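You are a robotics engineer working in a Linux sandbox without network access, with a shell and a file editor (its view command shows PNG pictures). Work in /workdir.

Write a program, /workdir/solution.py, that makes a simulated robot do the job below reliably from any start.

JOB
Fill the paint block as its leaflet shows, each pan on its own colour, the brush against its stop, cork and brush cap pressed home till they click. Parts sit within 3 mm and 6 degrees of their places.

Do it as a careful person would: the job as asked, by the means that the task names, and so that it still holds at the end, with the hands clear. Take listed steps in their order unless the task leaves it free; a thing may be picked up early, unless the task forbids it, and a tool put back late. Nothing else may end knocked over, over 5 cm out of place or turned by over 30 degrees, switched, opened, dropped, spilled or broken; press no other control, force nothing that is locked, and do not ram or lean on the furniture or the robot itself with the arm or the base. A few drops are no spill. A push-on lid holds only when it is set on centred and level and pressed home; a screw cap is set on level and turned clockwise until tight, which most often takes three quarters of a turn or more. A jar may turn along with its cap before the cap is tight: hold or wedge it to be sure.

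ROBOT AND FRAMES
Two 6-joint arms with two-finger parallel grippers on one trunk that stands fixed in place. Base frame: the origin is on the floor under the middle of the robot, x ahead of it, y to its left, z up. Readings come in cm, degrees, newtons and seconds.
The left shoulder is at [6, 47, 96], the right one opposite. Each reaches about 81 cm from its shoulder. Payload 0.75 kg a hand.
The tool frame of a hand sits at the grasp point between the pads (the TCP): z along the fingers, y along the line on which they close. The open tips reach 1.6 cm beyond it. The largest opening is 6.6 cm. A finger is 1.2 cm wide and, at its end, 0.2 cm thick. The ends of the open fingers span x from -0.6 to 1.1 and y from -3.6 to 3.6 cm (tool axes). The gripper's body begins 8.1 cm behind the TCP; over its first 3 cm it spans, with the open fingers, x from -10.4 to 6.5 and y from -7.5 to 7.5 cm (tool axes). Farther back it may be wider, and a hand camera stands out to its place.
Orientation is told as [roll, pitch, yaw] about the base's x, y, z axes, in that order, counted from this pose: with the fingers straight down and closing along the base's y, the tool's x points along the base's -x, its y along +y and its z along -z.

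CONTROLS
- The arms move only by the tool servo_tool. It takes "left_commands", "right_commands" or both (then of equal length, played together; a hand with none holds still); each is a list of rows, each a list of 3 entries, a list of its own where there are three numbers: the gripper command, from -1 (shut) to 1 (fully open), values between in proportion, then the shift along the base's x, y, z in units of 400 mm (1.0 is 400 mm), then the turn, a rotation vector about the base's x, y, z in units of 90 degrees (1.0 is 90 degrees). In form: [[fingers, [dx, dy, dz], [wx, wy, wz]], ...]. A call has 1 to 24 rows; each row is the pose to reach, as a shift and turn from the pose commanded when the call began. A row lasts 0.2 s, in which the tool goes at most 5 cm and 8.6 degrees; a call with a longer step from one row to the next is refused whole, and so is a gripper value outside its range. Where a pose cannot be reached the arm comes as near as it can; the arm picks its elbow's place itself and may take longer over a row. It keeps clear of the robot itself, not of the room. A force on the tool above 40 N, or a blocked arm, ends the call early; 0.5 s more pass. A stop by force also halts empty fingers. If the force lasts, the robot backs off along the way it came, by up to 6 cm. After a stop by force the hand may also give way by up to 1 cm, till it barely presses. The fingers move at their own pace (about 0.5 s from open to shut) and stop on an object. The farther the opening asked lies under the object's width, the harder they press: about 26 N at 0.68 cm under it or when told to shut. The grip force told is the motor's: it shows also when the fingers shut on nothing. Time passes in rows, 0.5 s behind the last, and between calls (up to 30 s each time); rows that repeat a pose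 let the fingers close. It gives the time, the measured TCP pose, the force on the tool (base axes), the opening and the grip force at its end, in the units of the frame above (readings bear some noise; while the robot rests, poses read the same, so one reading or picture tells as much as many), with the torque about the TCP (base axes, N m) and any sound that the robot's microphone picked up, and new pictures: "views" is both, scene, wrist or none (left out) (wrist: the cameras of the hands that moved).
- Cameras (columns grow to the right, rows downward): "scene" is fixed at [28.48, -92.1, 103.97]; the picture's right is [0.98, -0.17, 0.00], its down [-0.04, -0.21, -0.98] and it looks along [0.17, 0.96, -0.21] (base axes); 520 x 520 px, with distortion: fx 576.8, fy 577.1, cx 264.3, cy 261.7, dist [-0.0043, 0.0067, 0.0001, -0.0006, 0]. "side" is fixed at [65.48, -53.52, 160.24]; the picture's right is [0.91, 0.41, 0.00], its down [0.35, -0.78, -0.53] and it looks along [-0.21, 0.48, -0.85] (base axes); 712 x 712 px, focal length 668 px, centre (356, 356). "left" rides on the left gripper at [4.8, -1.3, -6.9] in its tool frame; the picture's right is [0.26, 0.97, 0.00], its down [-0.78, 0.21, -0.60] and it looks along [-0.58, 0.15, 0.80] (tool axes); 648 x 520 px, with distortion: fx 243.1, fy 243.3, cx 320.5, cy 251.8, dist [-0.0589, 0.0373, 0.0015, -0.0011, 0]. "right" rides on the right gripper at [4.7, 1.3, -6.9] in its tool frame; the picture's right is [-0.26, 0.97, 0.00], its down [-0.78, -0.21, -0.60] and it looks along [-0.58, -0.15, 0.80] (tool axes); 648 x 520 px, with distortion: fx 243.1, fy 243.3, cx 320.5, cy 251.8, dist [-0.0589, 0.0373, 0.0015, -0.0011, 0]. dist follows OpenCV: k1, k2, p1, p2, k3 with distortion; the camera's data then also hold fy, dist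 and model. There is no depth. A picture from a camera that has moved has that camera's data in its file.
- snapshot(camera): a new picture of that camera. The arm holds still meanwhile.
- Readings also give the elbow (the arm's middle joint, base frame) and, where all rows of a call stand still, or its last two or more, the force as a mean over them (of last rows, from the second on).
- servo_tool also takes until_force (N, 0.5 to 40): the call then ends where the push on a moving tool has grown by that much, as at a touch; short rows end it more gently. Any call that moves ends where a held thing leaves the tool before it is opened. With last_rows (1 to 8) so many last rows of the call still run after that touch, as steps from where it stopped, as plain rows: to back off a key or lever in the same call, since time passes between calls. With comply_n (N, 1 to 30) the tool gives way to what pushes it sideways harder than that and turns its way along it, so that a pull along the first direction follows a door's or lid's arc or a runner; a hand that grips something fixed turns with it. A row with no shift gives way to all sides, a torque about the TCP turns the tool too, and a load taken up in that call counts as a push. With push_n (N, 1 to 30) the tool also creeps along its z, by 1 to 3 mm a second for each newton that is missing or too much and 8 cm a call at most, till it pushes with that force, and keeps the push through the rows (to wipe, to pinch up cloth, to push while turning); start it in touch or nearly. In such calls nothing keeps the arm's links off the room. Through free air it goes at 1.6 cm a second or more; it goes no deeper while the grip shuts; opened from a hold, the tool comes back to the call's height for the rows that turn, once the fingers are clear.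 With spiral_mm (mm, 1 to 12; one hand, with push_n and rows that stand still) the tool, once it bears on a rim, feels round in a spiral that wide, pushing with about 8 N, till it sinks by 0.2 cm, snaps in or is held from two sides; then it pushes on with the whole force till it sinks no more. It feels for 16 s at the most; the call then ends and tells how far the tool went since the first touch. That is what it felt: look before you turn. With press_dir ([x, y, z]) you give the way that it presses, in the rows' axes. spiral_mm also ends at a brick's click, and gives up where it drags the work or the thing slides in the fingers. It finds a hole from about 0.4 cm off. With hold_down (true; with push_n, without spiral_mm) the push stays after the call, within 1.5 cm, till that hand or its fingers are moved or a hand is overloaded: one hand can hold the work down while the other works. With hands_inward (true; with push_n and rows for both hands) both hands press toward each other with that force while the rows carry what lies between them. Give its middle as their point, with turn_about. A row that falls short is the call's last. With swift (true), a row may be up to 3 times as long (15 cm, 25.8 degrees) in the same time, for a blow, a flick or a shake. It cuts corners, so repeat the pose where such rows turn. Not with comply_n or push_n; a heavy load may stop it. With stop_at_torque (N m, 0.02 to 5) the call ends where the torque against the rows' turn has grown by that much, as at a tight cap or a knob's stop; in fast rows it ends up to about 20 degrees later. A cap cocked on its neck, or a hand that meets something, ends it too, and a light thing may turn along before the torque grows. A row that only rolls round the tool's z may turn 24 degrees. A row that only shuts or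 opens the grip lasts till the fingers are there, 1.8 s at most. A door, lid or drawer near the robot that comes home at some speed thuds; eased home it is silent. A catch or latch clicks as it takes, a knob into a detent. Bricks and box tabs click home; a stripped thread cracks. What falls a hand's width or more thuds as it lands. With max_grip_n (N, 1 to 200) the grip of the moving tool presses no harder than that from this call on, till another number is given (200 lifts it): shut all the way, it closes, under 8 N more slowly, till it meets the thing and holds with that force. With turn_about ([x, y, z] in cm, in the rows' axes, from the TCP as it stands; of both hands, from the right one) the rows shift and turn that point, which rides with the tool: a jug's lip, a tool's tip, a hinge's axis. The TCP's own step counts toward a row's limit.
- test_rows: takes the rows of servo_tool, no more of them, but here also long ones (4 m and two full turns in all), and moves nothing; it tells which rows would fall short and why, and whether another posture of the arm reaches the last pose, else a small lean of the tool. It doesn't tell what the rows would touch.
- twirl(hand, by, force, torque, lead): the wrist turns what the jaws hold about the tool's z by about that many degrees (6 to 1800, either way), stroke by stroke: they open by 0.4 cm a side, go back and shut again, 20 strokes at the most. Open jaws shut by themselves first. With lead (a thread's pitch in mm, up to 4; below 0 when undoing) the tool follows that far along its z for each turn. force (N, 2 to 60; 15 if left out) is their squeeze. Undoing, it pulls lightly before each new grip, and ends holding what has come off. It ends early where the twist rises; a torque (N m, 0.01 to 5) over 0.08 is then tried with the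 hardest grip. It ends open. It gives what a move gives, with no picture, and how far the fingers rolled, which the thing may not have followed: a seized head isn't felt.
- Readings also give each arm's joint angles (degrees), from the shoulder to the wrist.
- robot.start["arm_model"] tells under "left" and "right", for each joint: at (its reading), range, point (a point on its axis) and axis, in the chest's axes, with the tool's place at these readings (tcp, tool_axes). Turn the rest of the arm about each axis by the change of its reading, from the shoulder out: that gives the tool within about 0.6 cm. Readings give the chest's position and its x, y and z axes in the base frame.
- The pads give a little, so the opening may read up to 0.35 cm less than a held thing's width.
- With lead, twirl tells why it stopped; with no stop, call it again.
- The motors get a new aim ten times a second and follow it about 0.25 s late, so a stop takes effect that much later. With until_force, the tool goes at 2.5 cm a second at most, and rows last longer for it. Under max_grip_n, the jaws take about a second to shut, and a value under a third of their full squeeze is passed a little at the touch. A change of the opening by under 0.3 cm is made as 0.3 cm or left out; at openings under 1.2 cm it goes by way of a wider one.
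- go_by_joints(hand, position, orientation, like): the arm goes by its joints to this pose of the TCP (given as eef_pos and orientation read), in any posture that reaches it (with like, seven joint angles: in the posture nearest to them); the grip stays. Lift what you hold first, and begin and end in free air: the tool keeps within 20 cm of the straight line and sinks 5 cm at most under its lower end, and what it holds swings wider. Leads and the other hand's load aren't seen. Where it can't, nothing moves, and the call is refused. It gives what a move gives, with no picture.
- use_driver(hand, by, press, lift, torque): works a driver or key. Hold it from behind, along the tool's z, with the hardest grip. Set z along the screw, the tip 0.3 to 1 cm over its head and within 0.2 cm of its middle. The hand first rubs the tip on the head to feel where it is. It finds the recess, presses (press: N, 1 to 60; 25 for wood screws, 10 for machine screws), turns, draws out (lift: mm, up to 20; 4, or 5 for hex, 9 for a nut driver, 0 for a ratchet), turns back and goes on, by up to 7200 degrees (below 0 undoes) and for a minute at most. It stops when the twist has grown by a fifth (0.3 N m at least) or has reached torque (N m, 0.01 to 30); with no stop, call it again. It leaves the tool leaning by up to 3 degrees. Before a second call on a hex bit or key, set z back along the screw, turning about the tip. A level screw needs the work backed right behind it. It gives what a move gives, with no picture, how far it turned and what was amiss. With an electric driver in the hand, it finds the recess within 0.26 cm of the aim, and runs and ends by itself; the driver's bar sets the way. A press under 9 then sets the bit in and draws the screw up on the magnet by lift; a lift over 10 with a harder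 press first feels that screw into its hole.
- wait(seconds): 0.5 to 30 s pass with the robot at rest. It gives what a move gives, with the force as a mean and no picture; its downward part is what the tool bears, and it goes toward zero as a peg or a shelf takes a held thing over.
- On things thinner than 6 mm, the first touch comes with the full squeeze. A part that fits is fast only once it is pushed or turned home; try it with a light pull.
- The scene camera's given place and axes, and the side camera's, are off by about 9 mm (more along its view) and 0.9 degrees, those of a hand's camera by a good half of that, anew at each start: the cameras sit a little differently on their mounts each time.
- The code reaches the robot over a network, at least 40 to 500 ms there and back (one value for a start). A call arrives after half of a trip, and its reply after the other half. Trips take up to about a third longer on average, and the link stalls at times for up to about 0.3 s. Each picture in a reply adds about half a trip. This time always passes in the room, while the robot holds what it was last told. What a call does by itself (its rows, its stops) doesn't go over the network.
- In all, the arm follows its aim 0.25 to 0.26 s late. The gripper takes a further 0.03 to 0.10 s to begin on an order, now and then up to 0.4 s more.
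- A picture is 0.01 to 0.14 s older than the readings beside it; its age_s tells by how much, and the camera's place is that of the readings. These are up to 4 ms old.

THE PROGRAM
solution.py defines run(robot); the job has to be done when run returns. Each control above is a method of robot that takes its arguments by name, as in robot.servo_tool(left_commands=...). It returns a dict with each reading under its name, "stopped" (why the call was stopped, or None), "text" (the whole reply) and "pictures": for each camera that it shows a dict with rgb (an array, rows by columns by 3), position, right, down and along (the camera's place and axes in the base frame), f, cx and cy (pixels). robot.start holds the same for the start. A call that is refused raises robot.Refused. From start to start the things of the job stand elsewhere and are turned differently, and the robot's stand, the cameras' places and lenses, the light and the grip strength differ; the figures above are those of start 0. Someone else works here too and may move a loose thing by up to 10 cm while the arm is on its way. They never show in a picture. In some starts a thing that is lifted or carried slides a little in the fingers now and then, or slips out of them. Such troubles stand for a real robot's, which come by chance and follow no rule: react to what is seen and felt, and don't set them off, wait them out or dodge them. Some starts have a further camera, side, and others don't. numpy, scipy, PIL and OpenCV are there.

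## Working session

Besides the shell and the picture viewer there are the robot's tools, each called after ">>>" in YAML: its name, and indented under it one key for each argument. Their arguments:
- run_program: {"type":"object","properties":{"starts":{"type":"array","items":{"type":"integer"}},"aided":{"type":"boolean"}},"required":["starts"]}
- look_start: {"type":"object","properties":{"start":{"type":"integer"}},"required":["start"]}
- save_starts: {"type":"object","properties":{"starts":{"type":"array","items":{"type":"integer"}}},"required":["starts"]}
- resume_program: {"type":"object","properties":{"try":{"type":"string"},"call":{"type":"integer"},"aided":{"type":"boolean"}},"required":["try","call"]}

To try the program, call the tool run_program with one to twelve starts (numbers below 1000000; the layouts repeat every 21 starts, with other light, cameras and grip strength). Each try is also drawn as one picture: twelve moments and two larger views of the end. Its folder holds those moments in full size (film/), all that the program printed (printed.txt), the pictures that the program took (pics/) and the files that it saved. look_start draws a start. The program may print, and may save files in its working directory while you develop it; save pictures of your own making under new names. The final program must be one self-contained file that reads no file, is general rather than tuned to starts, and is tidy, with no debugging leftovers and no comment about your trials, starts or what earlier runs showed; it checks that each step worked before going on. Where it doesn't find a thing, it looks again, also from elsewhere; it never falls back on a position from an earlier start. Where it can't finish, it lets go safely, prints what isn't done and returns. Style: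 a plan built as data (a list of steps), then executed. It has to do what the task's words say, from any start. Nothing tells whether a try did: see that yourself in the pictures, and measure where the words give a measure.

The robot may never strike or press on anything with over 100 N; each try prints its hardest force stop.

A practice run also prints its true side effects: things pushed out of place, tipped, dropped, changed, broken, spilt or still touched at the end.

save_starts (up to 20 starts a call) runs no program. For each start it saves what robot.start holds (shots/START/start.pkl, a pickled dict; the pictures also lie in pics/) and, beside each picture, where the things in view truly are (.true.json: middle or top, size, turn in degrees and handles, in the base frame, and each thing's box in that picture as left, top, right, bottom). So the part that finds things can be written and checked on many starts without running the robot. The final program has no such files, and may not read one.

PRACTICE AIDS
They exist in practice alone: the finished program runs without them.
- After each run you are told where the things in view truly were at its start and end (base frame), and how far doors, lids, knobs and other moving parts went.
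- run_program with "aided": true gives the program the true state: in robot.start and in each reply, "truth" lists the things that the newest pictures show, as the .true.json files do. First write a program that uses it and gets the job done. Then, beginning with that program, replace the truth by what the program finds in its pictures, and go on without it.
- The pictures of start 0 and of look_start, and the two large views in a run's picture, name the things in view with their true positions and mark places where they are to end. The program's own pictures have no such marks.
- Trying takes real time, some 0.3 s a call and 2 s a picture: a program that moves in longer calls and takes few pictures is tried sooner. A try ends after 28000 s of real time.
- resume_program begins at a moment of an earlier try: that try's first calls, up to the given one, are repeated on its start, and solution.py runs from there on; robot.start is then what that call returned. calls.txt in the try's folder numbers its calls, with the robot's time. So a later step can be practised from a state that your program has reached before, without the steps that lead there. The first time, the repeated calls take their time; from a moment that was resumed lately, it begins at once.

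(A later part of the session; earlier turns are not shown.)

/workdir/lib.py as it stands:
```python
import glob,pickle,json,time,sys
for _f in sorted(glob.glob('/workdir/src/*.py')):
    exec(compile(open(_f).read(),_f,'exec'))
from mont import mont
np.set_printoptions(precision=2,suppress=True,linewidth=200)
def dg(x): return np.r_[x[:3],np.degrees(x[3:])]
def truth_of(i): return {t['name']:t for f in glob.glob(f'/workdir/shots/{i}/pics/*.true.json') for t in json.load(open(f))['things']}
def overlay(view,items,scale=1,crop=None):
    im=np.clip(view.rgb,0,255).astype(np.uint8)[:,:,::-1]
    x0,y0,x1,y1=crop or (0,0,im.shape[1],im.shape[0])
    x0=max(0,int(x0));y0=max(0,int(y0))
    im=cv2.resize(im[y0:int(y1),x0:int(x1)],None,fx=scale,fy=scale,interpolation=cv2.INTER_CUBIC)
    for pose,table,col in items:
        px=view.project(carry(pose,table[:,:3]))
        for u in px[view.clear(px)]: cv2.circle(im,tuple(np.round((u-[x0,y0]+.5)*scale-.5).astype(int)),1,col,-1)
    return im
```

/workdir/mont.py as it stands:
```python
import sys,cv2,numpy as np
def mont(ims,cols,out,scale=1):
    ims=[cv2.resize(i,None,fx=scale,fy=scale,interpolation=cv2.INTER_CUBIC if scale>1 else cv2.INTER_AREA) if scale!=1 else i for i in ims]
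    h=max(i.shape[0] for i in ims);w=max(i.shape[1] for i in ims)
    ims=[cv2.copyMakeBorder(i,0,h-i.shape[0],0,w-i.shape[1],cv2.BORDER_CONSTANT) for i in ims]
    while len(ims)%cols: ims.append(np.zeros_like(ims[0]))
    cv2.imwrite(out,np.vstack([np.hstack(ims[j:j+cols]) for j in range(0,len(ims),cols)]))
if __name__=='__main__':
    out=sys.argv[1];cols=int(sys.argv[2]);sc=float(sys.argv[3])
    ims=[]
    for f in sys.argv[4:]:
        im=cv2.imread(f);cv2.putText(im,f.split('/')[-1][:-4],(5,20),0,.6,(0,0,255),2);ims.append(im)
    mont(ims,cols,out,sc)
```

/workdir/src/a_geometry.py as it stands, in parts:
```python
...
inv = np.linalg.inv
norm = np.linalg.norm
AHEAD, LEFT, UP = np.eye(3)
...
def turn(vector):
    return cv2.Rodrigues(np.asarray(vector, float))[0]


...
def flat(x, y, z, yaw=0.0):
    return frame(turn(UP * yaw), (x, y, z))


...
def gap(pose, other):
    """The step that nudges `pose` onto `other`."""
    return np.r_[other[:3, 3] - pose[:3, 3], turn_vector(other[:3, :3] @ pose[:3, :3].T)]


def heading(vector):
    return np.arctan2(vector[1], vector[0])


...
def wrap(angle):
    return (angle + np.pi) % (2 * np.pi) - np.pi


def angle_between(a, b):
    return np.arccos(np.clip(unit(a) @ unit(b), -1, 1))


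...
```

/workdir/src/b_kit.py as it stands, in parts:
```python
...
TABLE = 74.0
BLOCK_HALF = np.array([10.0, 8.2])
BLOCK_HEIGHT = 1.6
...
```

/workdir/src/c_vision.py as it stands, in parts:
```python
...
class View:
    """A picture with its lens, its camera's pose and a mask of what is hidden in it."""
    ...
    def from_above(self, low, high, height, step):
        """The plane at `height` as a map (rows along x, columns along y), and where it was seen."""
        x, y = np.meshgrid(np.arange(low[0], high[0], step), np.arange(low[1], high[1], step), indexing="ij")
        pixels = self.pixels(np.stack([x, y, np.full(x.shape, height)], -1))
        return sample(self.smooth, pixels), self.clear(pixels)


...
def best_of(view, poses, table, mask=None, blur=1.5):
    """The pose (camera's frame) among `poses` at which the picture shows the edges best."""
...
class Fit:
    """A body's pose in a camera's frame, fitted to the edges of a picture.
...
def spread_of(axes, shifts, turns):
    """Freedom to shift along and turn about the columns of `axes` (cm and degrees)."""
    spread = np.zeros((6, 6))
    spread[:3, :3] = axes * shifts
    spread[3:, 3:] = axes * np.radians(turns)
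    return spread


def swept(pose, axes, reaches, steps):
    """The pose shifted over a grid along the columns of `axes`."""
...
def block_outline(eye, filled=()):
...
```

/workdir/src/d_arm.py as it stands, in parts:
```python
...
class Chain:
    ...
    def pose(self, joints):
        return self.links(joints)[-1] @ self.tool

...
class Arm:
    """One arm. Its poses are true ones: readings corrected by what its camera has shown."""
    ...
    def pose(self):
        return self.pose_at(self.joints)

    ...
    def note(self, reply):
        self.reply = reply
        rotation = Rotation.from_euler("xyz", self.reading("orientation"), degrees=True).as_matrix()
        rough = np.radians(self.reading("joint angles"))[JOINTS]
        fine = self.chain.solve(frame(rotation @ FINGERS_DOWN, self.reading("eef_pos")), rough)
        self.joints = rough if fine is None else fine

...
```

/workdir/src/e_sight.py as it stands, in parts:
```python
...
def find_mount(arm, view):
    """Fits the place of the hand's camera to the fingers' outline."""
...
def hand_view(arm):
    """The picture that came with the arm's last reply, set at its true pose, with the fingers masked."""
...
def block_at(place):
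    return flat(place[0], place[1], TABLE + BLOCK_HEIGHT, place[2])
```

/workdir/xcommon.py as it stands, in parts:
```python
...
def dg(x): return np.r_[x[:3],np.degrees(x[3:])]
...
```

>>> run_program:
  starts: [11,14,18,7,8,10,16,13,26,22,24,36]
  aided: true

```text
start 11: the program ran to its end; ended at 74 s after 20 calls; force stops 0; side effects: none; picture: runs/015_start11/film.png
truly, at the start (base frame, cm): paint block middle [51.1, -7.2, 75.3], turned 21.0 degrees; yellow paint pan middle [53.6, 16.4, 74.8], turned -119.0 degrees; orange paint pan middle [58.2, 26.7, 74.8], turned -150.0 degrees; red paint pan middle [39.5, 12.3, 74.8], turned 46.0 degrees; pink paint pan middle [59.9, 7.6, 74.8], turned 107.0 degrees; purple paint pan middle [40.2, 26.3, 74.8], turned 133.0 degrees; blue paint pan middle [65.0, 12.4, 74.8], turned 109.0 degrees; green paint pan middle [54.0, 10.1, 74.8], turned -67.0 degrees; brown paint pan middle [48.6, 9.8, 74.8], turned -80.0 degrees; black paint pan middle [41.2, 20.5, 74.8], turned 64.0 degrees; teal water pot middle [61.2, -24.3, 76.1], turned -149.0 degrees; white mixing dish middle [60.4, -40.5, 74.9], turned 69.0 degrees; pocket brush middle [44.4, -26.7, 75.2], turned 20.0 degrees; cork stopper middle [41.8, -43.1, 75.1], turned 150.0 degrees; brass brush cap middle [52.1, -34.3, 74.6], turned -51.0 degrees; brush rest middle [43.9, -25.2, 74.6], turned -70.0 degrees
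truly, at the end (base frame, cm): paint block middle [51.1, -7.2, 75.3], turned 21.0 degrees; yellow paint pan middle [53.6, 16.4, 74.8], turned -119.0 degrees; orange paint pan middle [58.2, 26.7, 74.8], turned -150.0 degrees; red paint pan middle [39.5, 12.3, 74.8], turned 46.0 degrees; pink paint pan middle [59.9, 7.6, 74.8], turned 107.0 degrees; purple paint pan middle [40.2, 26.3, 74.8], turned 133.0 degrees; blue paint pan middle [65.0, 12.4, 74.8], turned 109.0 degrees; green paint pan middle [54.0, 10.1, 74.8], turned -67.0 degrees; brown paint pan middle [48.6, 9.8, 74.8], turned -80.0 degrees; black paint pan middle [41.2, 20.5, 74.8], turned 64.0 degrees; teal water pot middle [61.2, -24.3, 76.1], turned -149.0 degrees; white mixing dish middle [60.4, -40.5, 74.9], turned 69.0 degrees; pocket brush middle [44.4, -26.7, 75.2], turned 20.0 degrees; cork stopper middle [41.8, -43.1, 75.1], turned 150.0 degrees; brass brush cap middle [52.1, -34.3, 74.6], turned -51.0 degrees; iris leaf quill middle [28.2, 44.3, 75.2], turned 0.0 degrees

start 14: the program ran to its end; ended at 70 s after 20 calls; force stops 0; side effects: none; picture: runs/015_start14/film.png
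truly, at the start (base frame, cm): paint block middle [55.7, -4.3, 75.3], turned 177.0 degrees; yellow paint pan middle [54.4, 23.8, 74.8], turned 176.0 degrees; orange paint pan middle [66.9, 29.9, 74.8], turned 163.0 degrees; red paint pan middle [42.8, 9.3, 74.8], turned -153.0 degrees; pink paint pan middle [65.9, 13.4, 74.8], turned -66.0 degrees; purple paint pan middle [43.2, 25.3, 74.8], turned -35.0 degrees; blue paint pan middle [57.1, 18.4, 74.8], turned 159.0 degrees; green paint pan middle [48.9, 10.4, 74.8], turned 164.0 degrees; brown paint pan middle [44.7, 17.9, 74.8], turned -77.0 degrees; black paint pan middle [63.0, 21.0, 74.8], turned 44.0 degrees; teal water pot middle [56.2, -36.3, 76.1], turned 64.0 degrees; white mixing dish middle [37.9, -10.8, 74.9], turned 44.0 degrees; pocket brush middle [56.7, -23.0, 75.2], turned -35.0 degrees; cork stopper middle [40.3, -2.7, 75.1], turned -35.0 degrees; brass brush cap middle [40.9, -21.0, 74.6], turned -171.0 degrees; brush rest middle [57.6, -21.8, 74.6], turned -125.0 degrees
truly, at the end (base frame, cm): paint block middle [55.7, -4.3, 75.3], turned 177.0 degrees; yellow paint pan middle [54.4, 23.8, 74.8], turned 176.0 degrees; orange paint pan middle [66.9, 29.9, 74.8], turned 163.0 degrees; red paint pan middle [42.8, 9.3, 74.8], turned -153.0 degrees; pink paint pan middle [65.9, 13.4, 74.8], turned -66.0 degrees; purple paint pan middle [43.2, 25.3, 74.8], turned -35.0 degrees; blue paint pan middle [57.1, 18.4, 74.8], turned 159.0 degrees; green paint pan middle [48.9, 10.4, 74.8], turned 164.0 degrees; brown paint pan middle [44.7, 17.9, 74.8], turned -77.0 degrees; black paint pan middle [63.0, 21.0, 74.8], turned 44.0 degrees; teal water pot middle [56.2, -36.3, 76.1], turned 64.0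 degrees; white mixing dish middle [37.9, -10.8, 74.9], turned 44.0 degrees; pocket brush middle [56.7, -23.0, 75.2], turned -35.0 degrees; cork stopper middle [40.3, -2.7, 75.1], turned -35.0 degrees; brass brush cap middle [40.9, -21.0, 74.6], turned -171.0 degrees; flax quill middle [32.2, 49.4, 75.2], turned 180.0 degrees

start 18: the program ran to its end; ended at 66 s after 19 calls; force stops 0; side effects: none; picture: runs/015_start18/film.png
truly, at the start (base frame, cm): paint block middle [53.2, 1.8, 75.3], turned 168.0 degrees; yellow paint pan middle [49.1, 24.3, 74.8], turned -76.0 degrees; orange paint pan middle [63.8, 31.0, 74.8], turned 16.0 degrees; red paint pan middle [46.6, 16.6, 74.8], turned 136.0 degrees; pink paint pan middle [66.0, 20.1, 74.8], turned -12.0 degrees; purple paint pan middle [39.9, 33.9, 74.8], turned 114.0 degrees; blue paint pan middle [59.8, 15.7, 74.8], turned 50.0 degrees; green paint pan middle [54.3, 16.4, 74.8], turned -70.0 degrees; brown paint pan middle [41.2, 23.6, 74.8], turned -53.0 degrees; black paint pan middle [50.6, 30.8, 74.8], turned -71.0 degrees; teal water pot middle [36.6, -14.5, 76.1], turned -57.0 degrees; white mixing dish middle [54.3, -33.9, 74.9], turned -172.0 degrees; pocket brush middle [44.5, -18.1, 75.2], turned -2.0 degrees; cork stopper middle [60.2, -26.2, 75.1], turned 72.0 degrees; brass brush cap middle [59.3, -14.3, 74.6], turned 65.0 degrees; brush rest middle [44.6, -16.6, 74.6], turned -92.0 degrees
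truly, at the end (base frame, cm): paint block middle [53.2, 1.8, 75.3], turned 168.0 degrees; yellow paint pan middle [49.1, 24.3, 74.8], turned -76.0 degrees; orange paint pan middle [63.8, 31.0, 74.8], turned 16.0 degrees; red paint pan middle [46.6, 16.6, 74.8], turned 136.0 degrees; pink paint pan middle [66.0, 20.1, 74.8], turned -12.0 degrees; purple paint pan middle [39.9, 33.9, 74.8], turned 114.0 degrees; blue paint pan middle [59.8, 15.7, 74.8], turned 50.0 degrees; green paint pan middle [54.3, 16.4, 74.8], turned -70.0 degrees; brown paint pan middle [41.2, 23.6, 74.8], turned -53.0 degrees; black paint pan middle [50.6, 30.8, 74.8], turned -71.0 degrees; teal water pot middle [36.6, -14.5, 76.1], turned -57.0 degrees; white mixing dish middle [54.3, -33.9, 74.9], turned -172.0 degrees; pocket brush middle [44.5, -18.1, 75.2], turned -2.0 degrees; cork stopper middle [60.2, -26.2, 75.1], turned 72.0 degrees; brass brush cap middle [59.3, -14.3, 74.6], turned 65.0 degrees; iris leaf quill middle [28.2, 54.3, 75.2], turned 0.0 degrees

start 7: the program ran to its end; ended at 64 s after 20 calls; force stops 0; side effects: none; picture: runs/015_start7/film.png
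truly, at the start (base frame, cm): paint block middle [58.7, -8.3, 75.3], turned -88.0 degrees; yellow paint pan middle [54.1, 14.6, 74.8], turned 52.0 degrees; orange paint pan middle [64.6, 18.4, 74.8], turned -153.0 degrees; red paint pan middle [38.7, 7.5, 74.8], turned -99.0 degrees; pink paint pan middle [58.3, 7.7, 74.8], turned -97.0 degrees; purple paint pan middle [42.4, 25.3, 74.8], turned -36.0 degrees; blue paint pan middle [65.3, 12.3, 74.8], turned -145.0 degrees; green paint pan middle [49.3, 5.8, 74.8], turned 170.0 degrees; brown paint pan middle [41.3, 15.2, 74.8], turned 133.0 degrees; black paint pan middle [46.7, 17.2, 74.8], turned -108.0 degrees; teal water pot middle [45.3, -16.0, 76.1], turned -71.0 degrees; white mixing dish middle [42.2, -4.2, 74.9], turned 63.0 degrees; pocket brush middle [41.1, -26.3, 75.2], turned 16.0 degrees; cork stopper middle [53.8, -42.1, 75.1], turned 69.0 degrees; brass brush cap middle [52.4, -29.2, 74.6], turned -10.0 degrees; brush rest middle [40.7, -24.9, 74.6], turned -74.0 degrees
truly, at the end (base frame, cm): paint block middle [58.7, -8.3, 75.3], turned -88.0 degrees; yellow paint pan middle [54.1, 14.6, 74.8], turned 52.0 degrees; orange paint pan middle [64.6, 18.4, 74.8], turned -153.0 degrees; red paint pan middle [38.7, 7.5, 74.8], turned -99.0 degrees; pink paint pan middle [58.3, 7.7, 74.8], turned -97.0 degrees; purple paint pan middle [42.4, 25.3, 74.8], turned -36.0 degrees; blue paint pan middle [65.3, 12.3, 74.8], turned -145.0 degrees; green paint pan middle [49.3, 5.8, 74.8], turned 170.0 degrees; brown paint pan middle [41.3, 15.2, 74.8], turned 133.0 degrees; black paint pan middle [46.7, 17.2, 74.8], turned -108.0 degrees; teal water pot middle [45.3, -16.0, 76.1], turned -71.0 degrees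; white mixing dish middle [42.2, -4.2, 74.9], turned 63.0 degrees; pocket brush middle [41.1, -26.3, 75.2], turned 16.0 degrees; cork stopper middle [53.8, -42.1, 75.1], turned 69.0 degrees; brass brush cap middle [52.4, -29.2, 74.6], turned -10.0 degrees; flax quill middle [32.2, 44.3, 75.2], turned 180.0 degrees

start 8: the program ran to its end; ended at 67 s after 20 calls; force stops 0; side effects: none; picture: runs/015_start8/film.png
truly, at the start (base frame, cm): paint block middle [58.5, -10.2, 75.3], turned -84.0 degrees; yellow paint pan middle [48.1, 16.0, 74.8], turned -96.0 degrees; orange paint pan middle [65.9, 22.9, 74.8], turned 114.0 degrees; red paint pan middle [41.2, 6.1, 74.8], turned -13.0 degrees; pink paint pan middle [64.6, 5.5, 74.8], turned -111.0 degrees; purple paint pan middle [42.5, 24.6, 74.8], turned -145.0 degrees; blue paint pan middle [62.7, 16.0, 74.8], turned -95.0 degrees; green paint pan middle [54.9, 7.1, 74.8], turned 83.0 degrees; brown paint pan middle [40.6, 16.4, 74.8], turned -75.0 degrees; black paint pan middle [57.6, 22.4, 74.8], turned -109.0 degrees; teal water pot middle [57.6, -32.7, 76.1], turned -96.0 degrees; white mixing dish middle [41.5, -1.3, 74.9], turned 10.0 degrees; pocket brush middle [45.1, -16.2, 75.2], turned 6.0 degrees; cork stopper middle [64.8, -39.9, 75.1], turned -114.0 degrees; brass brush cap middle [44.5, -30.6, 74.6], turned 0.0 degrees; brush rest middle [45.0, -14.7, 74.6], turned -84.0 degrees
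truly, at the end (base frame, cm): paint block middle [58.5, -10.2, 75.3], turned -84.0 degrees; yellow paint pan middle [48.1, 16.0, 74.8], turned -96.0 degrees; orange paint pan middle [65.9, 22.9, 74.8], turned 114.0 degrees; red paint pan middle [41.2, 6.1, 74.8], turned -13.0 degrees; pink paint pan middle [64.6, 5.5, 74.8], turned -111.0 degrees; purple paint pan middle [42.5, 24.6, 74.8], turned -145.0 degrees; blue paint pan middle [62.7, 16.0, 74.8], turned -95.0 degrees; green paint pan middle [54.9, 7.1, 74.8], turned 83.0 degrees; brown paint pan middle [40.6, 16.4, 74.8], turned -75.0 degrees; black paint pan middle [57.6, 22.4, 74.8], turned -109.0 degrees; teal water pot middle [57.6, -32.7, 76.1], turned -96.0 degrees; white mixing dish middle [41.5, -1.3, 74.9], turned 10.0 degrees; pocket brush middle [45.1, -16.2, 75.2], turned 6.0 degrees; cork stopper middle [64.8, -39.9, 75.1], turned -114.0 degrees; brass brush cap middle [44.5, -30.6, 74.6], turned 0.0 degrees; iris leaf quill middle [28.2, 44.3, 75.2], turned 0.0 degrees

start 10: the program ran to its end; ended at 71 s after 20 calls; force stops 0; side effects: none; picture: runs/015_start10/film.png
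truly, at the start (base frame, cm): paint block middle [56.2, -17.0, 75.3], turned -90.0 degrees; yellow paint pan middle [49.1, 1.8, 74.8], turned -93.0 degrees; orange paint pan middle [62.2, 8.1, 74.8], turned -170.0 degrees; red paint pan middle [41.8, -16.4, 74.8], turned -170.0 degrees; pink paint pan middle [62.4, -1.4, 74.8], turned -123.0 degrees; purple paint pan middle [47.8, 15.6, 74.8], turned -140.0 degrees; blue paint pan middle [55.2, 1.6, 74.8], turned -166.0 degrees; green paint pan middle [42.7, -6.2, 74.8], turned 37.0 degrees; brown paint pan middle [44.1, 8.9, 74.8], turned -115.0 degrees; black paint pan middle [56.3, 12.9, 74.8], turned -102.0 degrees; teal water pot middle [52.8, -34.1, 76.1], turned 2.0 degrees; white mixing dish middle [54.3, -42.0, 74.9], turned -128.0 degrees; pocket brush middle [42.2, -26.1, 75.2], turned 16.0 degrees; cork stopper middle [62.8, -32.0, 75.1], turned -25.0 degrees; brass brush cap middle [51.9, -52.3, 74.6], turned 158.0 degrees; rake brush paddle middle [37.0, 57.0, 76.4], turned -90.0 degrees
truly, at the end (base frame, cm): paint block middle [56.2, -17.0, 75.3], turned -90.0 degrees; yellow paint pan middle [49.1, 1.8, 74.8], turned -93.0 degrees; orange paint pan middle [62.2, 8.1, 74.8], turned -170.0 degrees; red paint pan middle [41.8, -16.4, 74.8], turned -170.0 degrees; pink paint pan middle [62.4, -1.4, 74.8], turned -123.0 degrees; purple paint pan middle [47.8, 15.6, 74.8], turned -140.0 degrees; blue paint pan middle [55.2, 1.6, 74.8], turned -166.0 degrees; green paint pan middle [42.7, -6.2, 74.8], turned 37.0 degrees; brown paint pan middle [44.1, 8.9, 74.8], turned -115.0 degrees; black paint pan middle [56.3, 12.9, 74.8], turned -102.0 degrees; teal water pot middle [52.8, -34.1, 76.1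], turned 2.0 degrees; white mixing dish middle [54.3, -42.0, 74.9], turned -128.0 degrees; pocket brush middle [42.2, -26.1, 75.2], turned 16.0 degrees; cork stopper middle [62.8, -32.0, 75.1], turned -25.0 degrees; brass brush cap middle [51.9, -52.3, 74.6], turned 158.0 degrees; flax quill middle [32.2, 34.3, 75.2], turned 180.0 degrees

start 16: the program crashed; ended at 25 s after 8 calls; force stops 0; side effects: none; picture: runs/015_start16/film.png
truly, at the start (base frame, cm): paint block middle [58.9, -15.2, 75.3], turned -91.0 degrees; yellow paint pan middle [48.5, 8.9, 74.8], turned -170.0 degrees; orange paint pan middle [65.0, 15.7, 74.8], turned -21.0 degrees; red paint pan middle [45.7, -3.3, 74.8], turned -52.0 degrees; pink paint pan middle [53.1, 0.8, 74.8], turned -151.0 degrees; purple paint pan middle [42.2, 18.0, 74.8], turned -74.0 degrees; blue paint pan middle [55.0, 9.5, 74.8], turned -161.0 degrees; green paint pan middle [44.4, -9.6, 74.8], turned 39.0 degrees; brown paint pan middle [40.7, 9.3, 74.8], turned 175.0 degrees; black paint pan middle [57.0, 15.6, 74.8], turned 114.0 degrees; teal water pot middle [37.4, -31.5, 76.1], turned 30.0 degrees; white mixing dish middle [37.0, -2.7, 74.9], turned -33.0 degrees; pocket brush middle [44.6, -23.3, 75.2], turned 18.0 degrees; cork stopper middle [51.8, -43.5, 75.1], turned 32.0 degrees; brass brush cap middle [59.9, -37.1, 74.6], turned -167.0 degrees; brush rest middle [44.2, -21.8, 74.6], turned -72.0 degrees
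truly, at the end (base frame, cm): paint block middle [58.9, -15.2, 75.3], turned -91.0 degrees; yellow paint pan middle [48.5, 8.9, 74.8], turned -170.0 degrees; orange paint pan middle [65.0, 15.7, 74.8], turned -21.0 degrees; red paint pan middle [45.7, -3.3, 74.8], turned -52.0 degrees; pink paint pan middle [53.1, 0.8, 74.8], turned -151.0 degrees; purple paint pan middle [42.2, 18.0, 74.8], turned -74.0 degrees; blue paint pan middle [55.0, 9.5, 74.8], turned -161.0 degrees; green paint pan middle [44.4, -9.6, 74.8], turned 39.0 degrees; brown paint pan middle [40.7, 9.3, 74.8], turned 175.0 degrees; black paint pan middle [57.0, 15.6, 74.8], turned 114.0 degrees; teal water pot middle [37.4, -31.5, 76.1], turned 30.0 degrees; white mixing dish middle [37.0, -2.7, 74.9], turned -33.0 degrees; pocket brush middle [44.6, -23.3, 75.2], turned 18.0 degrees; cork stopper middle [51.8, -43.5, 75.1], turned 32.0 degrees; brass brush cap middle [59.9, -37.1, 74.6], turned -167.0 degrees; brush rest middle [44.2, -21.8, 74.6], turned -72.0 degrees
Traceback (most recent call last):
  File "solution.py", line 720, in run
    p=[c[0]+dx,c[1]+sg*dy,z];shot(arm,'calib',tpose(arm,p,max(t,need(arm,p))))
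                             ~~~~^^^^^^^^^^^^^^^^^^^^^^^^^^^^^^^^^^^^^^^^^^^^^
  File "solution.py", line 714, in shot
    goj(arm,U,views='wrist',rest=2);r={k:v for k,v in arm.reply.items() if k!='text'};LOG.append((tag,arm.side,r));T.update(truth(arm.reply))
    ~~~^^^^^^^^^^^^^^^^^^^^^^^^^^^^
  File "solution.py", line 653, in goj
    q=arm.joints_for(T);n=int(np.ceil(np.degrees(abs(q-arm.joints).max())/4))+1
                                                     ~^~~~~~~~~~~
TypeError: unsupported operand type(s) for -: 'NoneType' and 'float'

start 13: the program ran to its end; ended at 65 s after 20 calls; force stops 0; side effects: none; picture: runs/015_start13/film.png
truly, at the start (base frame, cm): paint block middle [56.7, -9.1, 75.3], turned -85.0 degrees; yellow paint pan middle [56.7, 19.9, 74.8], turned -18.0 degrees; orange paint pan middle [64.0, 25.3, 74.8], turned 149.0 degrees; red paint pan middle [44.2, 10.6, 74.8], turned -19.0 degrees; pink paint pan middle [64.4, 12.4, 74.8], turned 113.0 degrees; purple paint pan middle [43.6, 21.2, 74.8], turned 70.0 degrees; blue paint pan middle [44.0, 4.0, 74.8], turned -153.0 degrees; green paint pan middle [52.3, 12.5, 74.8], turned -60.0 degrees; brown paint pan middle [49.5, 7.1, 74.8], turned 88.0 degrees; black paint pan middle [50.4, 21.5, 74.8], turned -114.0 degrees; teal water pot middle [41.2, -14.9, 76.1], turned -54.0 degrees; white mixing dish middle [60.4, -27.6, 74.9], turned -2.0 degrees; pocket brush middle [42.8, -30.1, 75.2], turned 20.0 degrees; cork stopper middle [73.6, -33.4, 75.1], turned -50.0 degrees; brass brush cap middle [53.5, -24.8, 74.6], turned -15.0 degrees; brush rest middle [42.4, -28.7, 74.6], turned -70.0 degrees
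truly, at the end (base frame, cm): paint block middle [56.7, -9.1, 75.3], turned -85.0 degrees; yellow paint pan middle [56.7, 19.9, 74.8], turned -18.0 degrees; orange paint pan middle [64.0, 25.3, 74.8], turned 149.0 degrees; red paint pan middle [44.2, 10.6, 74.8], turned -19.0 degrees; pink paint pan middle [64.4, 12.4, 74.8], turned 113.0 degrees; purple paint pan middle [43.6, 21.2, 74.8], turned 70.0 degrees; blue paint pan middle [44.0, 4.0, 74.8], turned -153.0 degrees; green paint pan middle [52.3, 12.5, 74.8], turned -60.0 degrees; brown paint pan middle [49.5, 7.1, 74.8], turned 88.0 degrees; black paint pan middle [50.4, 21.5, 74.8], turned -114.0 degrees; teal water pot middle [41.2, -14.9, 76.1], turned -54.0 degrees; white mixing dish middle [60.4, -27.6, 74.9], turned -2.0 degrees; pocket brush middle [42.8, -30.1, 75.2], turned 20.0 degrees; cork stopper middle [73.6, -33.4, 75.1], turned -50.0 degrees; brass brush cap middle [53.5, -24.8, 74.6], turned -15.0 degrees; flax quill middle [32.2, 44.3, 75.2], turned 180.0 degrees

start 26: the program ran to its end; ended at 70 s after 20 calls; force stops 0; side effects: none; picture: runs/015_start26/film.png
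truly, at the start (base frame, cm): paint block middle [59.5, -2.5, 75.3], turned -89.0 degrees; yellow paint pan middle [59.3, 22.0, 74.8], turned -91.0 degrees; orange paint pan middle [72.4, 27.2, 74.8], turned -58.0 degrees; red paint pan middle [41.8, -1.6, 74.8], turned -8.0 degrees; pink paint pan middle [61.0, 13.3, 74.8], turned -91.0 degrees; purple paint pan middle [40.5, 23.2, 74.8], turned 104.0 degrees; blue paint pan middle [53.2, 19.7, 74.8], turned -150.0 degrees; green paint pan middle [53.6, 11.5, 74.8], turned -94.0 degrees; brown paint pan middle [43.1, 8.4, 74.8], turned -127.0 degrees; black paint pan middle [49.1, 29.0, 74.8], turned 35.0 degrees; teal water pot middle [41.5, -9.5, 76.1], turned -144.0 degrees; white mixing dish middle [54.6, -39.8, 74.9], turned -52.0 degrees; pocket brush middle [56.4, -27.8, 75.2], turned -2.0 degrees; cork stopper middle [71.5, -29.3, 75.1], turned -162.0 degrees; brass brush cap middle [44.5, -32.2, 74.6], turned -47.0 degrees
truly, at the end (base frame, cm): paint block middle [59.5, -2.5, 75.3], turned -89.0 degrees; yellow paint pan middle [59.3, 22.0, 74.8], turned -91.0 degrees; orange paint pan middle [72.4, 27.2, 74.8], turned -58.0 degrees; red paint pan middle [41.8, -1.6, 74.8], turned -8.0 degrees; pink paint pan middle [61.0, 13.3, 74.8], turned -91.0 degrees; purple paint pan middle [40.5, 23.2, 74.8], turned 104.0 degrees; blue paint pan middle [53.2, 19.7, 74.8], turned -150.0 degrees; green paint pan middle [53.6, 11.5, 74.8], turned -94.0 degrees; brown paint pan middle [43.1, 8.4, 74.8], turned -127.0 degrees; black paint pan middle [49.1, 29.0, 74.8], turned 35.0 degrees; teal water pot middle [41.5, -9.5, 76.1], turned -144.0 degrees; white mixing dish middle [54.6, -39.8, 74.9], turned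 -52.0 degrees; pocket brush middle [56.4, -27.8, 75.2], turned -2.0 degrees; cork stopper middle [71.5, -29.3, 75.1], turned -162.0 degrees; brass brush cap middle [44.5, -32.2, 74.6], turned -47.0 degrees; flax quill middle [32.2, 49.3, 75.2], turned 180.0 degrees

start 22: the program ran to its end; ended at 68 s after 19 calls; force stops 0; side effects: none; picture: runs/015_start22/film.png
truly, at the start (base frame, cm): paint block middle [56.9, 0.4, 75.3], turned -91.0 degrees; yellow paint pan middle [55.4, 24.9, 74.8], turned 116.0 degrees; orange paint pan middle [58.1, 34.0, 74.8], turned -97.0 degrees; red paint pan middle [49.6, 23.9, 74.8], turned 52.0 degrees; pink paint pan middle [60.8, 17.4, 74.8], turned -88.0 degrees; purple paint pan middle [41.8, 34.5, 74.8], turned 74.0 degrees; blue paint pan middle [67.2, 28.4, 74.8], turned -102.0 degrees; green paint pan middle [39.3, 9.0, 74.8], turned -91.0 degrees; brown paint pan middle [43.4, 15.4, 74.8], turned 12.0 degrees; black paint pan middle [46.9, 32.5, 74.8], turned -91.0 degrees; teal water pot middle [63.7, -16.7, 76.1], turned 148.0 degrees; white mixing dish middle [68.2, -27.1, 74.9], turned -29.0 degrees; pocket brush middle [42.3, -16.7, 75.2], turned -14.0 degrees; cork stopper middle [43.3, -28.5, 75.1], turned 99.0 degrees; brass brush cap middle [51.5, -15.1, 74.6], turned 65.0 degrees; brush rest middle [42.7, -15.3, 74.6], turned -104.0 degrees
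truly, at the end (base frame, cm): paint block middle [56.9, 0.4, 75.3], turned -91.0 degrees; yellow paint pan middle [55.4, 24.9, 74.8], turned 116.0 degrees; orange paint pan middle [58.1, 34.0, 74.8], turned -97.0 degrees; red paint pan middle [49.6, 23.9, 74.8], turned 52.0 degrees; pink paint pan middle [60.8, 17.4, 74.8], turned -88.0 degrees; purple paint pan middle [41.8, 34.5, 74.8], turned 74.0 degrees; blue paint pan middle [67.2, 28.4, 74.8], turned -102.0 degrees; green paint pan middle [39.3, 9.0, 74.8], turned -91.0 degrees; brown paint pan middle [43.4, 15.4, 74.8], turned 12.0 degrees; black paint pan middle [46.9, 32.5, 74.8], turned -91.0 degrees; teal water pot middle [63.7, -16.7, 76.1], turned 148.0 degrees; white mixing dish middle [68.2, -27.1, 74.9], turned -29.0 degrees; pocket brush middle [42.3, -16.7, 75.2], turned -14.0 degrees; cork stopper middle [43.3, -28.5, 75.1], turned 99.0 degrees; brass brush cap middle [51.5, -15.1, 74.6], turned 65.0 degrees; flax quill middle [32.2, 54.3, 75.2], turned 180.0 degrees

start 24: the program ran to its end; ended at 68 s after 19 calls; force stops 0; side effects: none; picture: runs/015_start24/film.png
truly, at the start (base frame, cm): paint block middle [58.6, 0.7, 75.3], turned -89.0 degrees; yellow paint pan middle [59.8, 15.7, 74.8], turned -81.0 degrees; orange paint pan middle [70.7, 32.8, 74.8], turned 2.0 degrees; red paint pan middle [46.3, 17.6, 74.8], turned -179.0 degrees; pink paint pan middle [64.5, 24.1, 74.8], turned -60.0 degrees; purple paint pan middle [51.2, 26.4, 74.8], turned -25.0 degrees; blue paint pan middle [45.9, 27.1, 74.8], turned -108.0 degrees; green paint pan middle [44.8, 11.4, 74.8], turned -71.0 degrees; brown paint pan middle [41.1, 22.3, 74.8], turned 85.0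 degrees; black paint pan middle [51.2, 35.9, 74.8], turned 8.0 degrees; teal water pot middle [43.3, 4.9, 76.1], turned 142.0 degrees; white mixing dish middle [47.4, -30.8, 74.9], turned 108.0 degrees; pocket brush middle [42.0, -18.1, 75.2], turned 12.0 degrees; cork stopper middle [61.5, -31.4, 75.1], turned 61.0 degrees; brass brush cap middle [57.1, -16.9, 74.6], turned -35.0 degrees; brush rest middle [41.7, -16.6, 74.6], turned -78.0 degrees
truly, at the end (base frame, cm): paint block middle [58.6, 0.7, 75.3], turned -89.0 degrees; yellow paint pan middle [59.8, 15.7, 74.8], turned -81.0 degrees; orange paint pan middle [70.7, 32.8, 74.8], turned 2.0 degrees; red paint pan middle [46.3, 17.6, 74.8], turned -179.0 degrees; pink paint pan middle [64.5, 24.1, 74.8], turned -60.0 degrees; purple paint pan middle [51.2, 26.4, 74.8], turned -25.0 degrees; blue paint pan middle [45.9, 27.1, 74.8], turned -108.0 degrees; green paint pan middle [44.8, 11.4, 74.8], turned -71.0 degrees; brown paint pan middle [41.1, 22.3, 74.8], turned 85.0 degrees; black paint pan middle [51.2, 35.9, 74.8], turned 8.0 degrees; teal water pot middle [43.3, 4.9, 76.1], turned 142.0 degrees; white mixing dish middle [47.4, -30.8, 74.9], turned 108.0 degrees; pocket brush middle [42.0, -18.1, 75.2], turned 12.0 degrees; cork stopper middle [61.5, -31.4, 75.1], turned 61.0 degrees; brass brush cap middle [57.1, -16.9, 74.6], turned -35.0 degrees; iris leaf quill middle [28.2, 54.4, 75.2], turned 0.0 degrees

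start 36: the program ran to its end; ended at 66 s after 20 calls; force stops 0; side effects: none; picture: runs/015_start36/film.png
truly, at the start (base frame, cm): paint block middle [58.3, -8.7, 75.3], turned -95.0 degrees; yellow paint pan middle [44.9, 3.0, 74.8], turned -64.0 degrees; orange paint pan middle [50.6, 15.7, 74.8], turned 92.0 degrees; red paint pan middle [44.2, 19.0, 74.8], turned 67.0 degrees; pink paint pan middle [64.9, 6.1, 74.8], turned -125.0 degrees; purple paint pan middle [39.3, 12.7, 74.8], turned -171.0 degrees; blue paint pan middle [57.9, 7.3, 74.8], turned -73.0 degrees; green paint pan middle [51.0, 6.7, 74.8], turned -81.0 degrees; brown paint pan middle [55.7, 19.4, 74.8], turned -86.0 degrees; black paint pan middle [61.2, 24.4, 74.8], turned -28.0 degrees; teal water pot middle [59.4, -32.6, 76.1], turned -70.0 degrees; white mixing dish middle [44.4, -3.9, 74.9], turned -54.0 degrees; pocket brush middle [40.1, -24.3, 75.2], turned 11.0 degrees; cork stopper middle [53.1, -24.0, 75.1], turned 105.0 degrees; brass brush cap middle [46.3, -33.2, 74.6], turned -166.0 degrees; iris leaf quill middle [39.6, 44.3, 75.2], turned 0.0 degrees
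truly, at the end (base frame, cm): paint block middle [58.3, -8.7, 75.3], turned -95.0 degrees; yellow paint pan middle [44.9, 3.0, 74.8], turned -64.0 degrees; orange paint pan middle [50.6, 15.7, 74.8], turned 92.0 degrees; red paint pan middle [44.2, 19.0, 74.8], turned 67.0 degrees; pink paint pan middle [64.9, 6.1, 74.8], turned -125.0 degrees; purple paint pan middle [39.3, 12.7, 74.8], turned -171.0 degrees; blue paint pan middle [57.9, 7.3, 74.8], turned -73.0 degrees; green paint pan middle [51.0, 6.7, 74.8], turned -81.0 degrees; brown paint pan middle [55.7, 19.4, 74.8], turned -86.0 degrees; black paint pan middle [61.2, 24.4, 74.8], turned -28.0 degrees; teal water pot middle [59.4, -32.6, 76.1], turned -70.0 degrees; white mixing dish middle [44.4, -3.9, 74.9], turned -54.0 degrees; pocket brush middle [40.1, -24.3, 75.2], turned 11.0 degrees; cork stopper middle [53.1, -24.0, 75.1], turned 105.0 degrees; brass brush cap middle [46.3, -33.2, 74.6], turned -166.0 degrees; iris leaf quill middle [28.2, 44.3, 75.2], turned 0.0 degrees
```

```bash
cd /workdir && cat > sv.py <<'E'
from lib import *
class Fake:
    def __init__(s,start):s.start=start
def load(i,run='015'):
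    start,LOG,T=pickle.load(open(f'runs/{run}_start{i}/log.pkl','rb'));r=Fake(start)
    return {s:Arm(r,s) for s in('left','right')},LOG,T
STARTS=[11,14,18,7,8,10,13,26,22,24,36]
if __name__=='__main__':
    A,LOG,T=load(7)
    mont([r['pictures'][s]['rgb'][:,:,::-1].copy() for t,s,r in LOG if t=='survey'],4,'my/g1.png',.6)
E
python sv.py
```

```text
(no output)
```

View /workdir/my/g1.png

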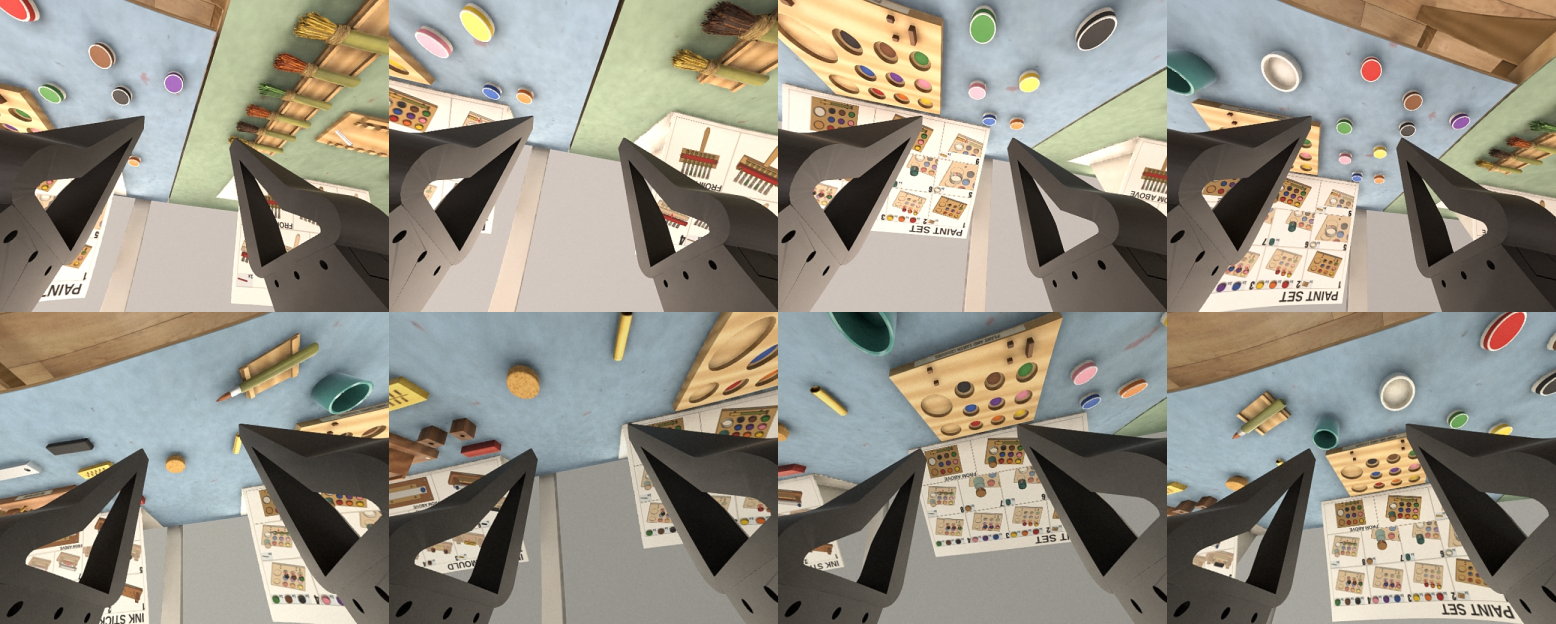

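```bash
cd /workdir && cat > src/f_finding.py <<'E'
# ---------------------------------------------------------------- finding things on the table

BENCH_LOW, BENCH_HIGH = np.array([33.0, -62.0]), np.array([84.0, 48.0])


def spot_block(view):
    """The middle and the yaw (to a half turn) of the best block-sized patch of bare wood in a picture."""
    step = 0.5
    picture, seen = view.from_above(BENCH_LOW, BENCH_HIGH, TABLE + BLOCK_HEIGHT, step)
    warmth = (picture[..., 0] - picture[..., 2]) / (picture[..., 0] + picture[..., 2] + 1)
    wooden = (np.clip((warmth - 0.12) / 0.06, -1, 1) * seen).astype(np.float32)
    cells = np.stack(np.meshgrid(*[np.arange(-32, 33) * step] * 2, indexing="ij"), -1)
    best = []
    for yaw in np.radians(np.arange(0, 180, 6)):
        beyond = (abs(cells @ turn(UP * yaw)[:2, :2]) - BLOCK_HALF).max(-1)
        merit = cv2.filter2D(wooden, -1, 1.0 * (beyond < 0) - 0.7 * ((beyond > 0) & (beyond < 2.5)),
                             borderType=cv2.BORDER_CONSTANT)
        cell = np.unravel_index(merit.argmax(), merit.shape)
        best.append((merit[cell], *(BENCH_LOW + step * np.array(cell)), yaw))
    return np.array(max(best)[1:])


def fit_block(view, block, filled=(), mask=None, slack=1.0):
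    """The block's outline fitted to a picture, looked for within `slack` cm of where it is thought to be."""
    def outline(eye):
        return block_outline(eye, filled)

    expected = inv(view.pose) @ block
    table, rough = outline(inv(expected)[:3, 3]), slack > 1.5
    poses = np.vstack([swept(expected @ flat(0, 0, 0, yaw), expected[:3, :2], [slack] * 2, [slack / 7] * 2)
                       for yaw in np.radians([-8, -4, 0, 4, 8] if rough else [0])])
    start = best_of(view, poses, table, mask, 2.5 if rough else 1.5)
    return Fit(view, outline, start, spread_of(np.eye(3), [2] * 3, [5] * 3),
               [12, 10, 8, 6, 4, 3, 2, 2] if rough else [5, 4, 3, 2, 2], mask=mask)


def search_block(views, filled=()):
    """The picture and the fit that show the block best, or None."""
    found = []
    for view in views:
        place = spot_block(view)
        for quarter in range(4):
            fit = fit_block(view, block_at(place + (0, 0, quarter * np.pi / 2)), filled, slack=2.0)
            if fit.share > 0.75 and fit.count > 180 and tilt(view.pose @ fit.pose) < 0.25:
                found.append((fit.count * fit.share ** 3, view, fit))
    return max(found, key=lambda entry: entry[0])[1:] if found else None


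def place_of(pose):
    return np.array([pose[0, 3], pose[1, 3], heading(pose[:3, 0])])
E
cat >> src/a_geometry.py <<'E'


def tilt(pose):
    return angle_between(pose[:3, 2], UP)
E
cat > t1.py <<'E'
from sv import *
for i in STARTS:
    A,LOG,T=load(i);b=T['paint block'];out=[];t0=time.time();ms={}
    for t,s,r in LOG:
        if t!='survey':continue
        a=A[s];a.note(r);m,sh=find_mount(a,View(r['pictures'][s]));ms.setdefault(s,[]).append((sh,m));a.mount=m
        v=hand_view(a);p=spot_block(v);res=[]
        for q in range(4):
            f=fit_block(v,block_at(p+(0,0,q*np.pi/2)),slack=2.0);res.append((f.share,f.count,f))
        res.sort(key=lambda r:-r[0]);f=res[0][2];e=place_of(v.pose@f.pose)-[*b['centre'][:2],np.radians(b['yaw'])]
        out.append(f"{res[0][0]:.2f}/{res[0][1]}({res[1][0]:.2f}) {norm(e[:2]):.0f},{np.degrees(wrap(e[2])):.0f}")
    print(i,' | '.join(out),round(time.time()-t0))
    print('    mounts',[(min(x[0] for x in m).__round__(2),np.ptp([dg(gap(m[0][1],x[1])) for x in m],axis=0).round(2)) for m in ms.values()])
E
python t1.py
```

```text
11 0.18/77(0.18) 53,69 | 0.21/31(0.20) 51,-112 | 0.99/189(0.35) 1,-1 | 0.99/256(0.45) 1,-1 | 0.34/129(0.25) 34,-30 | 0.41/114(0.33) 32,-31 | 0.99/227(0.37) 1,-3 | 0.98/344(0.40) 1,-3 7
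    mounts [(0.96, array([0.01, 0.01, 0.02, 0.07, 0.06, 0.05])), (0.91, array([0.01, 0.01, 0.  , 0.08, 0.07, 0.04]))]
14 0.19/61(0.15) 52,-170 | 0.51/37(0.42) 30,-105 | 0.97/295(0.48) 2,-1 | 0.72/122(0.47) 2,0 | 0.60/80(0.56) 4,-93 | 0.92/109(0.86) 1,-3 | 0.96/358(0.42) 1,-3 | 0.96/308(0.42) 1,-2 7
    mounts [(0.92, array([0.01, 0.02, 0.01, 0.09, 0.04, 0.07])), (0.93, array([0.01, 0.02, 0.02, 0.05, 0.08, 0.05]))]
18 0.33/56(0.24) 6,-12 | 0.43/30(0.39) 16,64 | 0.99/342(0.44) 2,-3 | 0.97/310(0.36) 1,-5 | 0.27/45(0.25) 57,16 | 0.43/35(0.37) 28,-91 | 0.98/256(0.49) 0,2 | 0.96/217(0.53) 0,2 7
    mounts [(0.95, array([0.01, 0.01, 0.  , 0.06, 0.04, 0.03])), (0.94, array([0.01, 0.01, 0.  , 0.02, 0.05, 0.04]))]
7 0.21/75(0.21) 54,-87 | 0.38/30(0.33) 16,-124 | 0.98/359(0.56) 1,-1 | 0.92/135(0.66) 1,-1 | 0.96/43(0.51) 5,-3 | 0.99/157(0.62) 1,-2 | 0.98/412(0.46) 0,-2 | 0.97/336(0.42) 1,-2 7
    mounts [(0.96, array([0.01, 0.02, 0.01, 0.08, 0.08, 0.07])), (0.94, array([0.  , 0.01, 0.02, 0.02, 0.05, 0.04]))]
8 0.96/107(0.77) 1,-2 | 0.52/58(0.49) 15,141 | 0.98/340(0.41) 1,-1 | 0.91/117(0.67) 1,-0 | 0.73/19(0.42) 5,-6 | 0.49/97(0.46) 4,83 | 0.98/406(0.48) 1,-1 | 0.95/336(0.39) 1,-2 7
    mounts [(0.95, array([0.  , 0.01, 0.01, 0.03, 0.03, 0.1 ])), (0.96, array([0.01, 0.02, 0.02, 0.12, 0.13, 0.04]))]
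10 0.20/74(0.20) 51,94 | 0.37/10(0.22) 48,-173 | 0.97/202(0.55) 1,3 | 1.00/55(0.50) 1,3 | 0.96/137(0.34) 1,5 | 0.99/198(0.55) 1,4 | 0.99/397(0.35) 1,3 | 0.97/364(0.44) 1,4 8
    mounts [(0.97, array([0.01, 0.02, 0.  , 0.08, 0.06, 0.07])), (0.92, array([0.01, 0.  , 0.01, 0.05, 0.05, 0.02]))]
13 0.18/71(0.18) 55,-92 | 0.32/20(0.19) 19,-125 | 0.97/311(0.64) 1,2 | 0.93/141(0.58) 1,1 | 0.74/26(0.63) 6,-96 | 0.58/80(0.48) 4,1 | 0.98/403(0.50) 1,-2 | 0.97/313(0.50) 1,-3 7
    mounts [(0.93, array([0.01, 0.01, 0.01, 0.07, 0.08, 0.04])), (0.92, array([0.01, 0.02, 0.01, 0.07, 0.11, 0.1 ]))]
26 0.35/17(0.29) 7,169 | 0.83/39(0.78) 4,-95 | 0.99/346(0.52) 2,-2 | 0.95/271(0.43) 1,-1 | 0.31/43(0.28) 57,-17 | 0.81/51(0.57) 1,83 | 0.97/381(0.49) 1,-0 | 0.97/185(0.44) 1,-0 7
    mounts [(0.96, array([0.01, 0.01, 0.01, 0.03, 0.04, 0.05])), (0.94, array([0.01, 0.02, 0.01, 0.07, 0.05, 0.05]))]
22 0.35/123(0.32) 26,95 | 0.98/111(0.66) 1,4 | 0.99/381(0.55) 0,3 | 0.96/307(0.57) 1,4 | 0.29/57(0.26) 54,-1 | 0.84/37(0.63) 3,79 | 0.98/356(0.59) 1,-5 | 0.48/122(0.43) 2,176 8
    mounts [(0.96, array([0.  , 0.01, 0.  , 0.05, 0.05, 0.03])), (0.89, array([0.01, 0.03, 0.01, 0.11, 0.03, 0.13]))]
24 0.99/71(0.46) 1,-2 | 0.22/58(0.21) 13,-48 | 0.98/395(0.49) 1,-3 | 0.96/277(0.55) 1,-2 | 0.52/54(0.38) 58,175 | 0.92/58(0.55) 7,69 | 0.98/366(0.54) 1,-6 | 1.00/222(0.48) 2,-7 7
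    mounts [(0.85, array([0.02, 0.03, 0.01, 0.15, 0.16, 0.08])), (0.95, array([0.01, 0.01, 0.  , 0.06, 0.08, 0.03]))]
36 0.18/59(0.17) 57,87 | 0.27/28(0.22) 56,77 | 0.98/306(0.64) 1,-4 | 0.97/103(0.83) 2,-4 | 0.29/10(0.28) 5,-75 | 1.00/102(0.65) 1,3 | 0.98/398(0.49) 2,3 | 0.98/322(0.50) 2,3 7
    mounts [(0.87, array([0.01, 0.01, 0.01, 0.09, 0.11, 0.07])), (0.88, array([0.01, 0.01, 0.01, 0.05, 0.07, 0.06]))]
```

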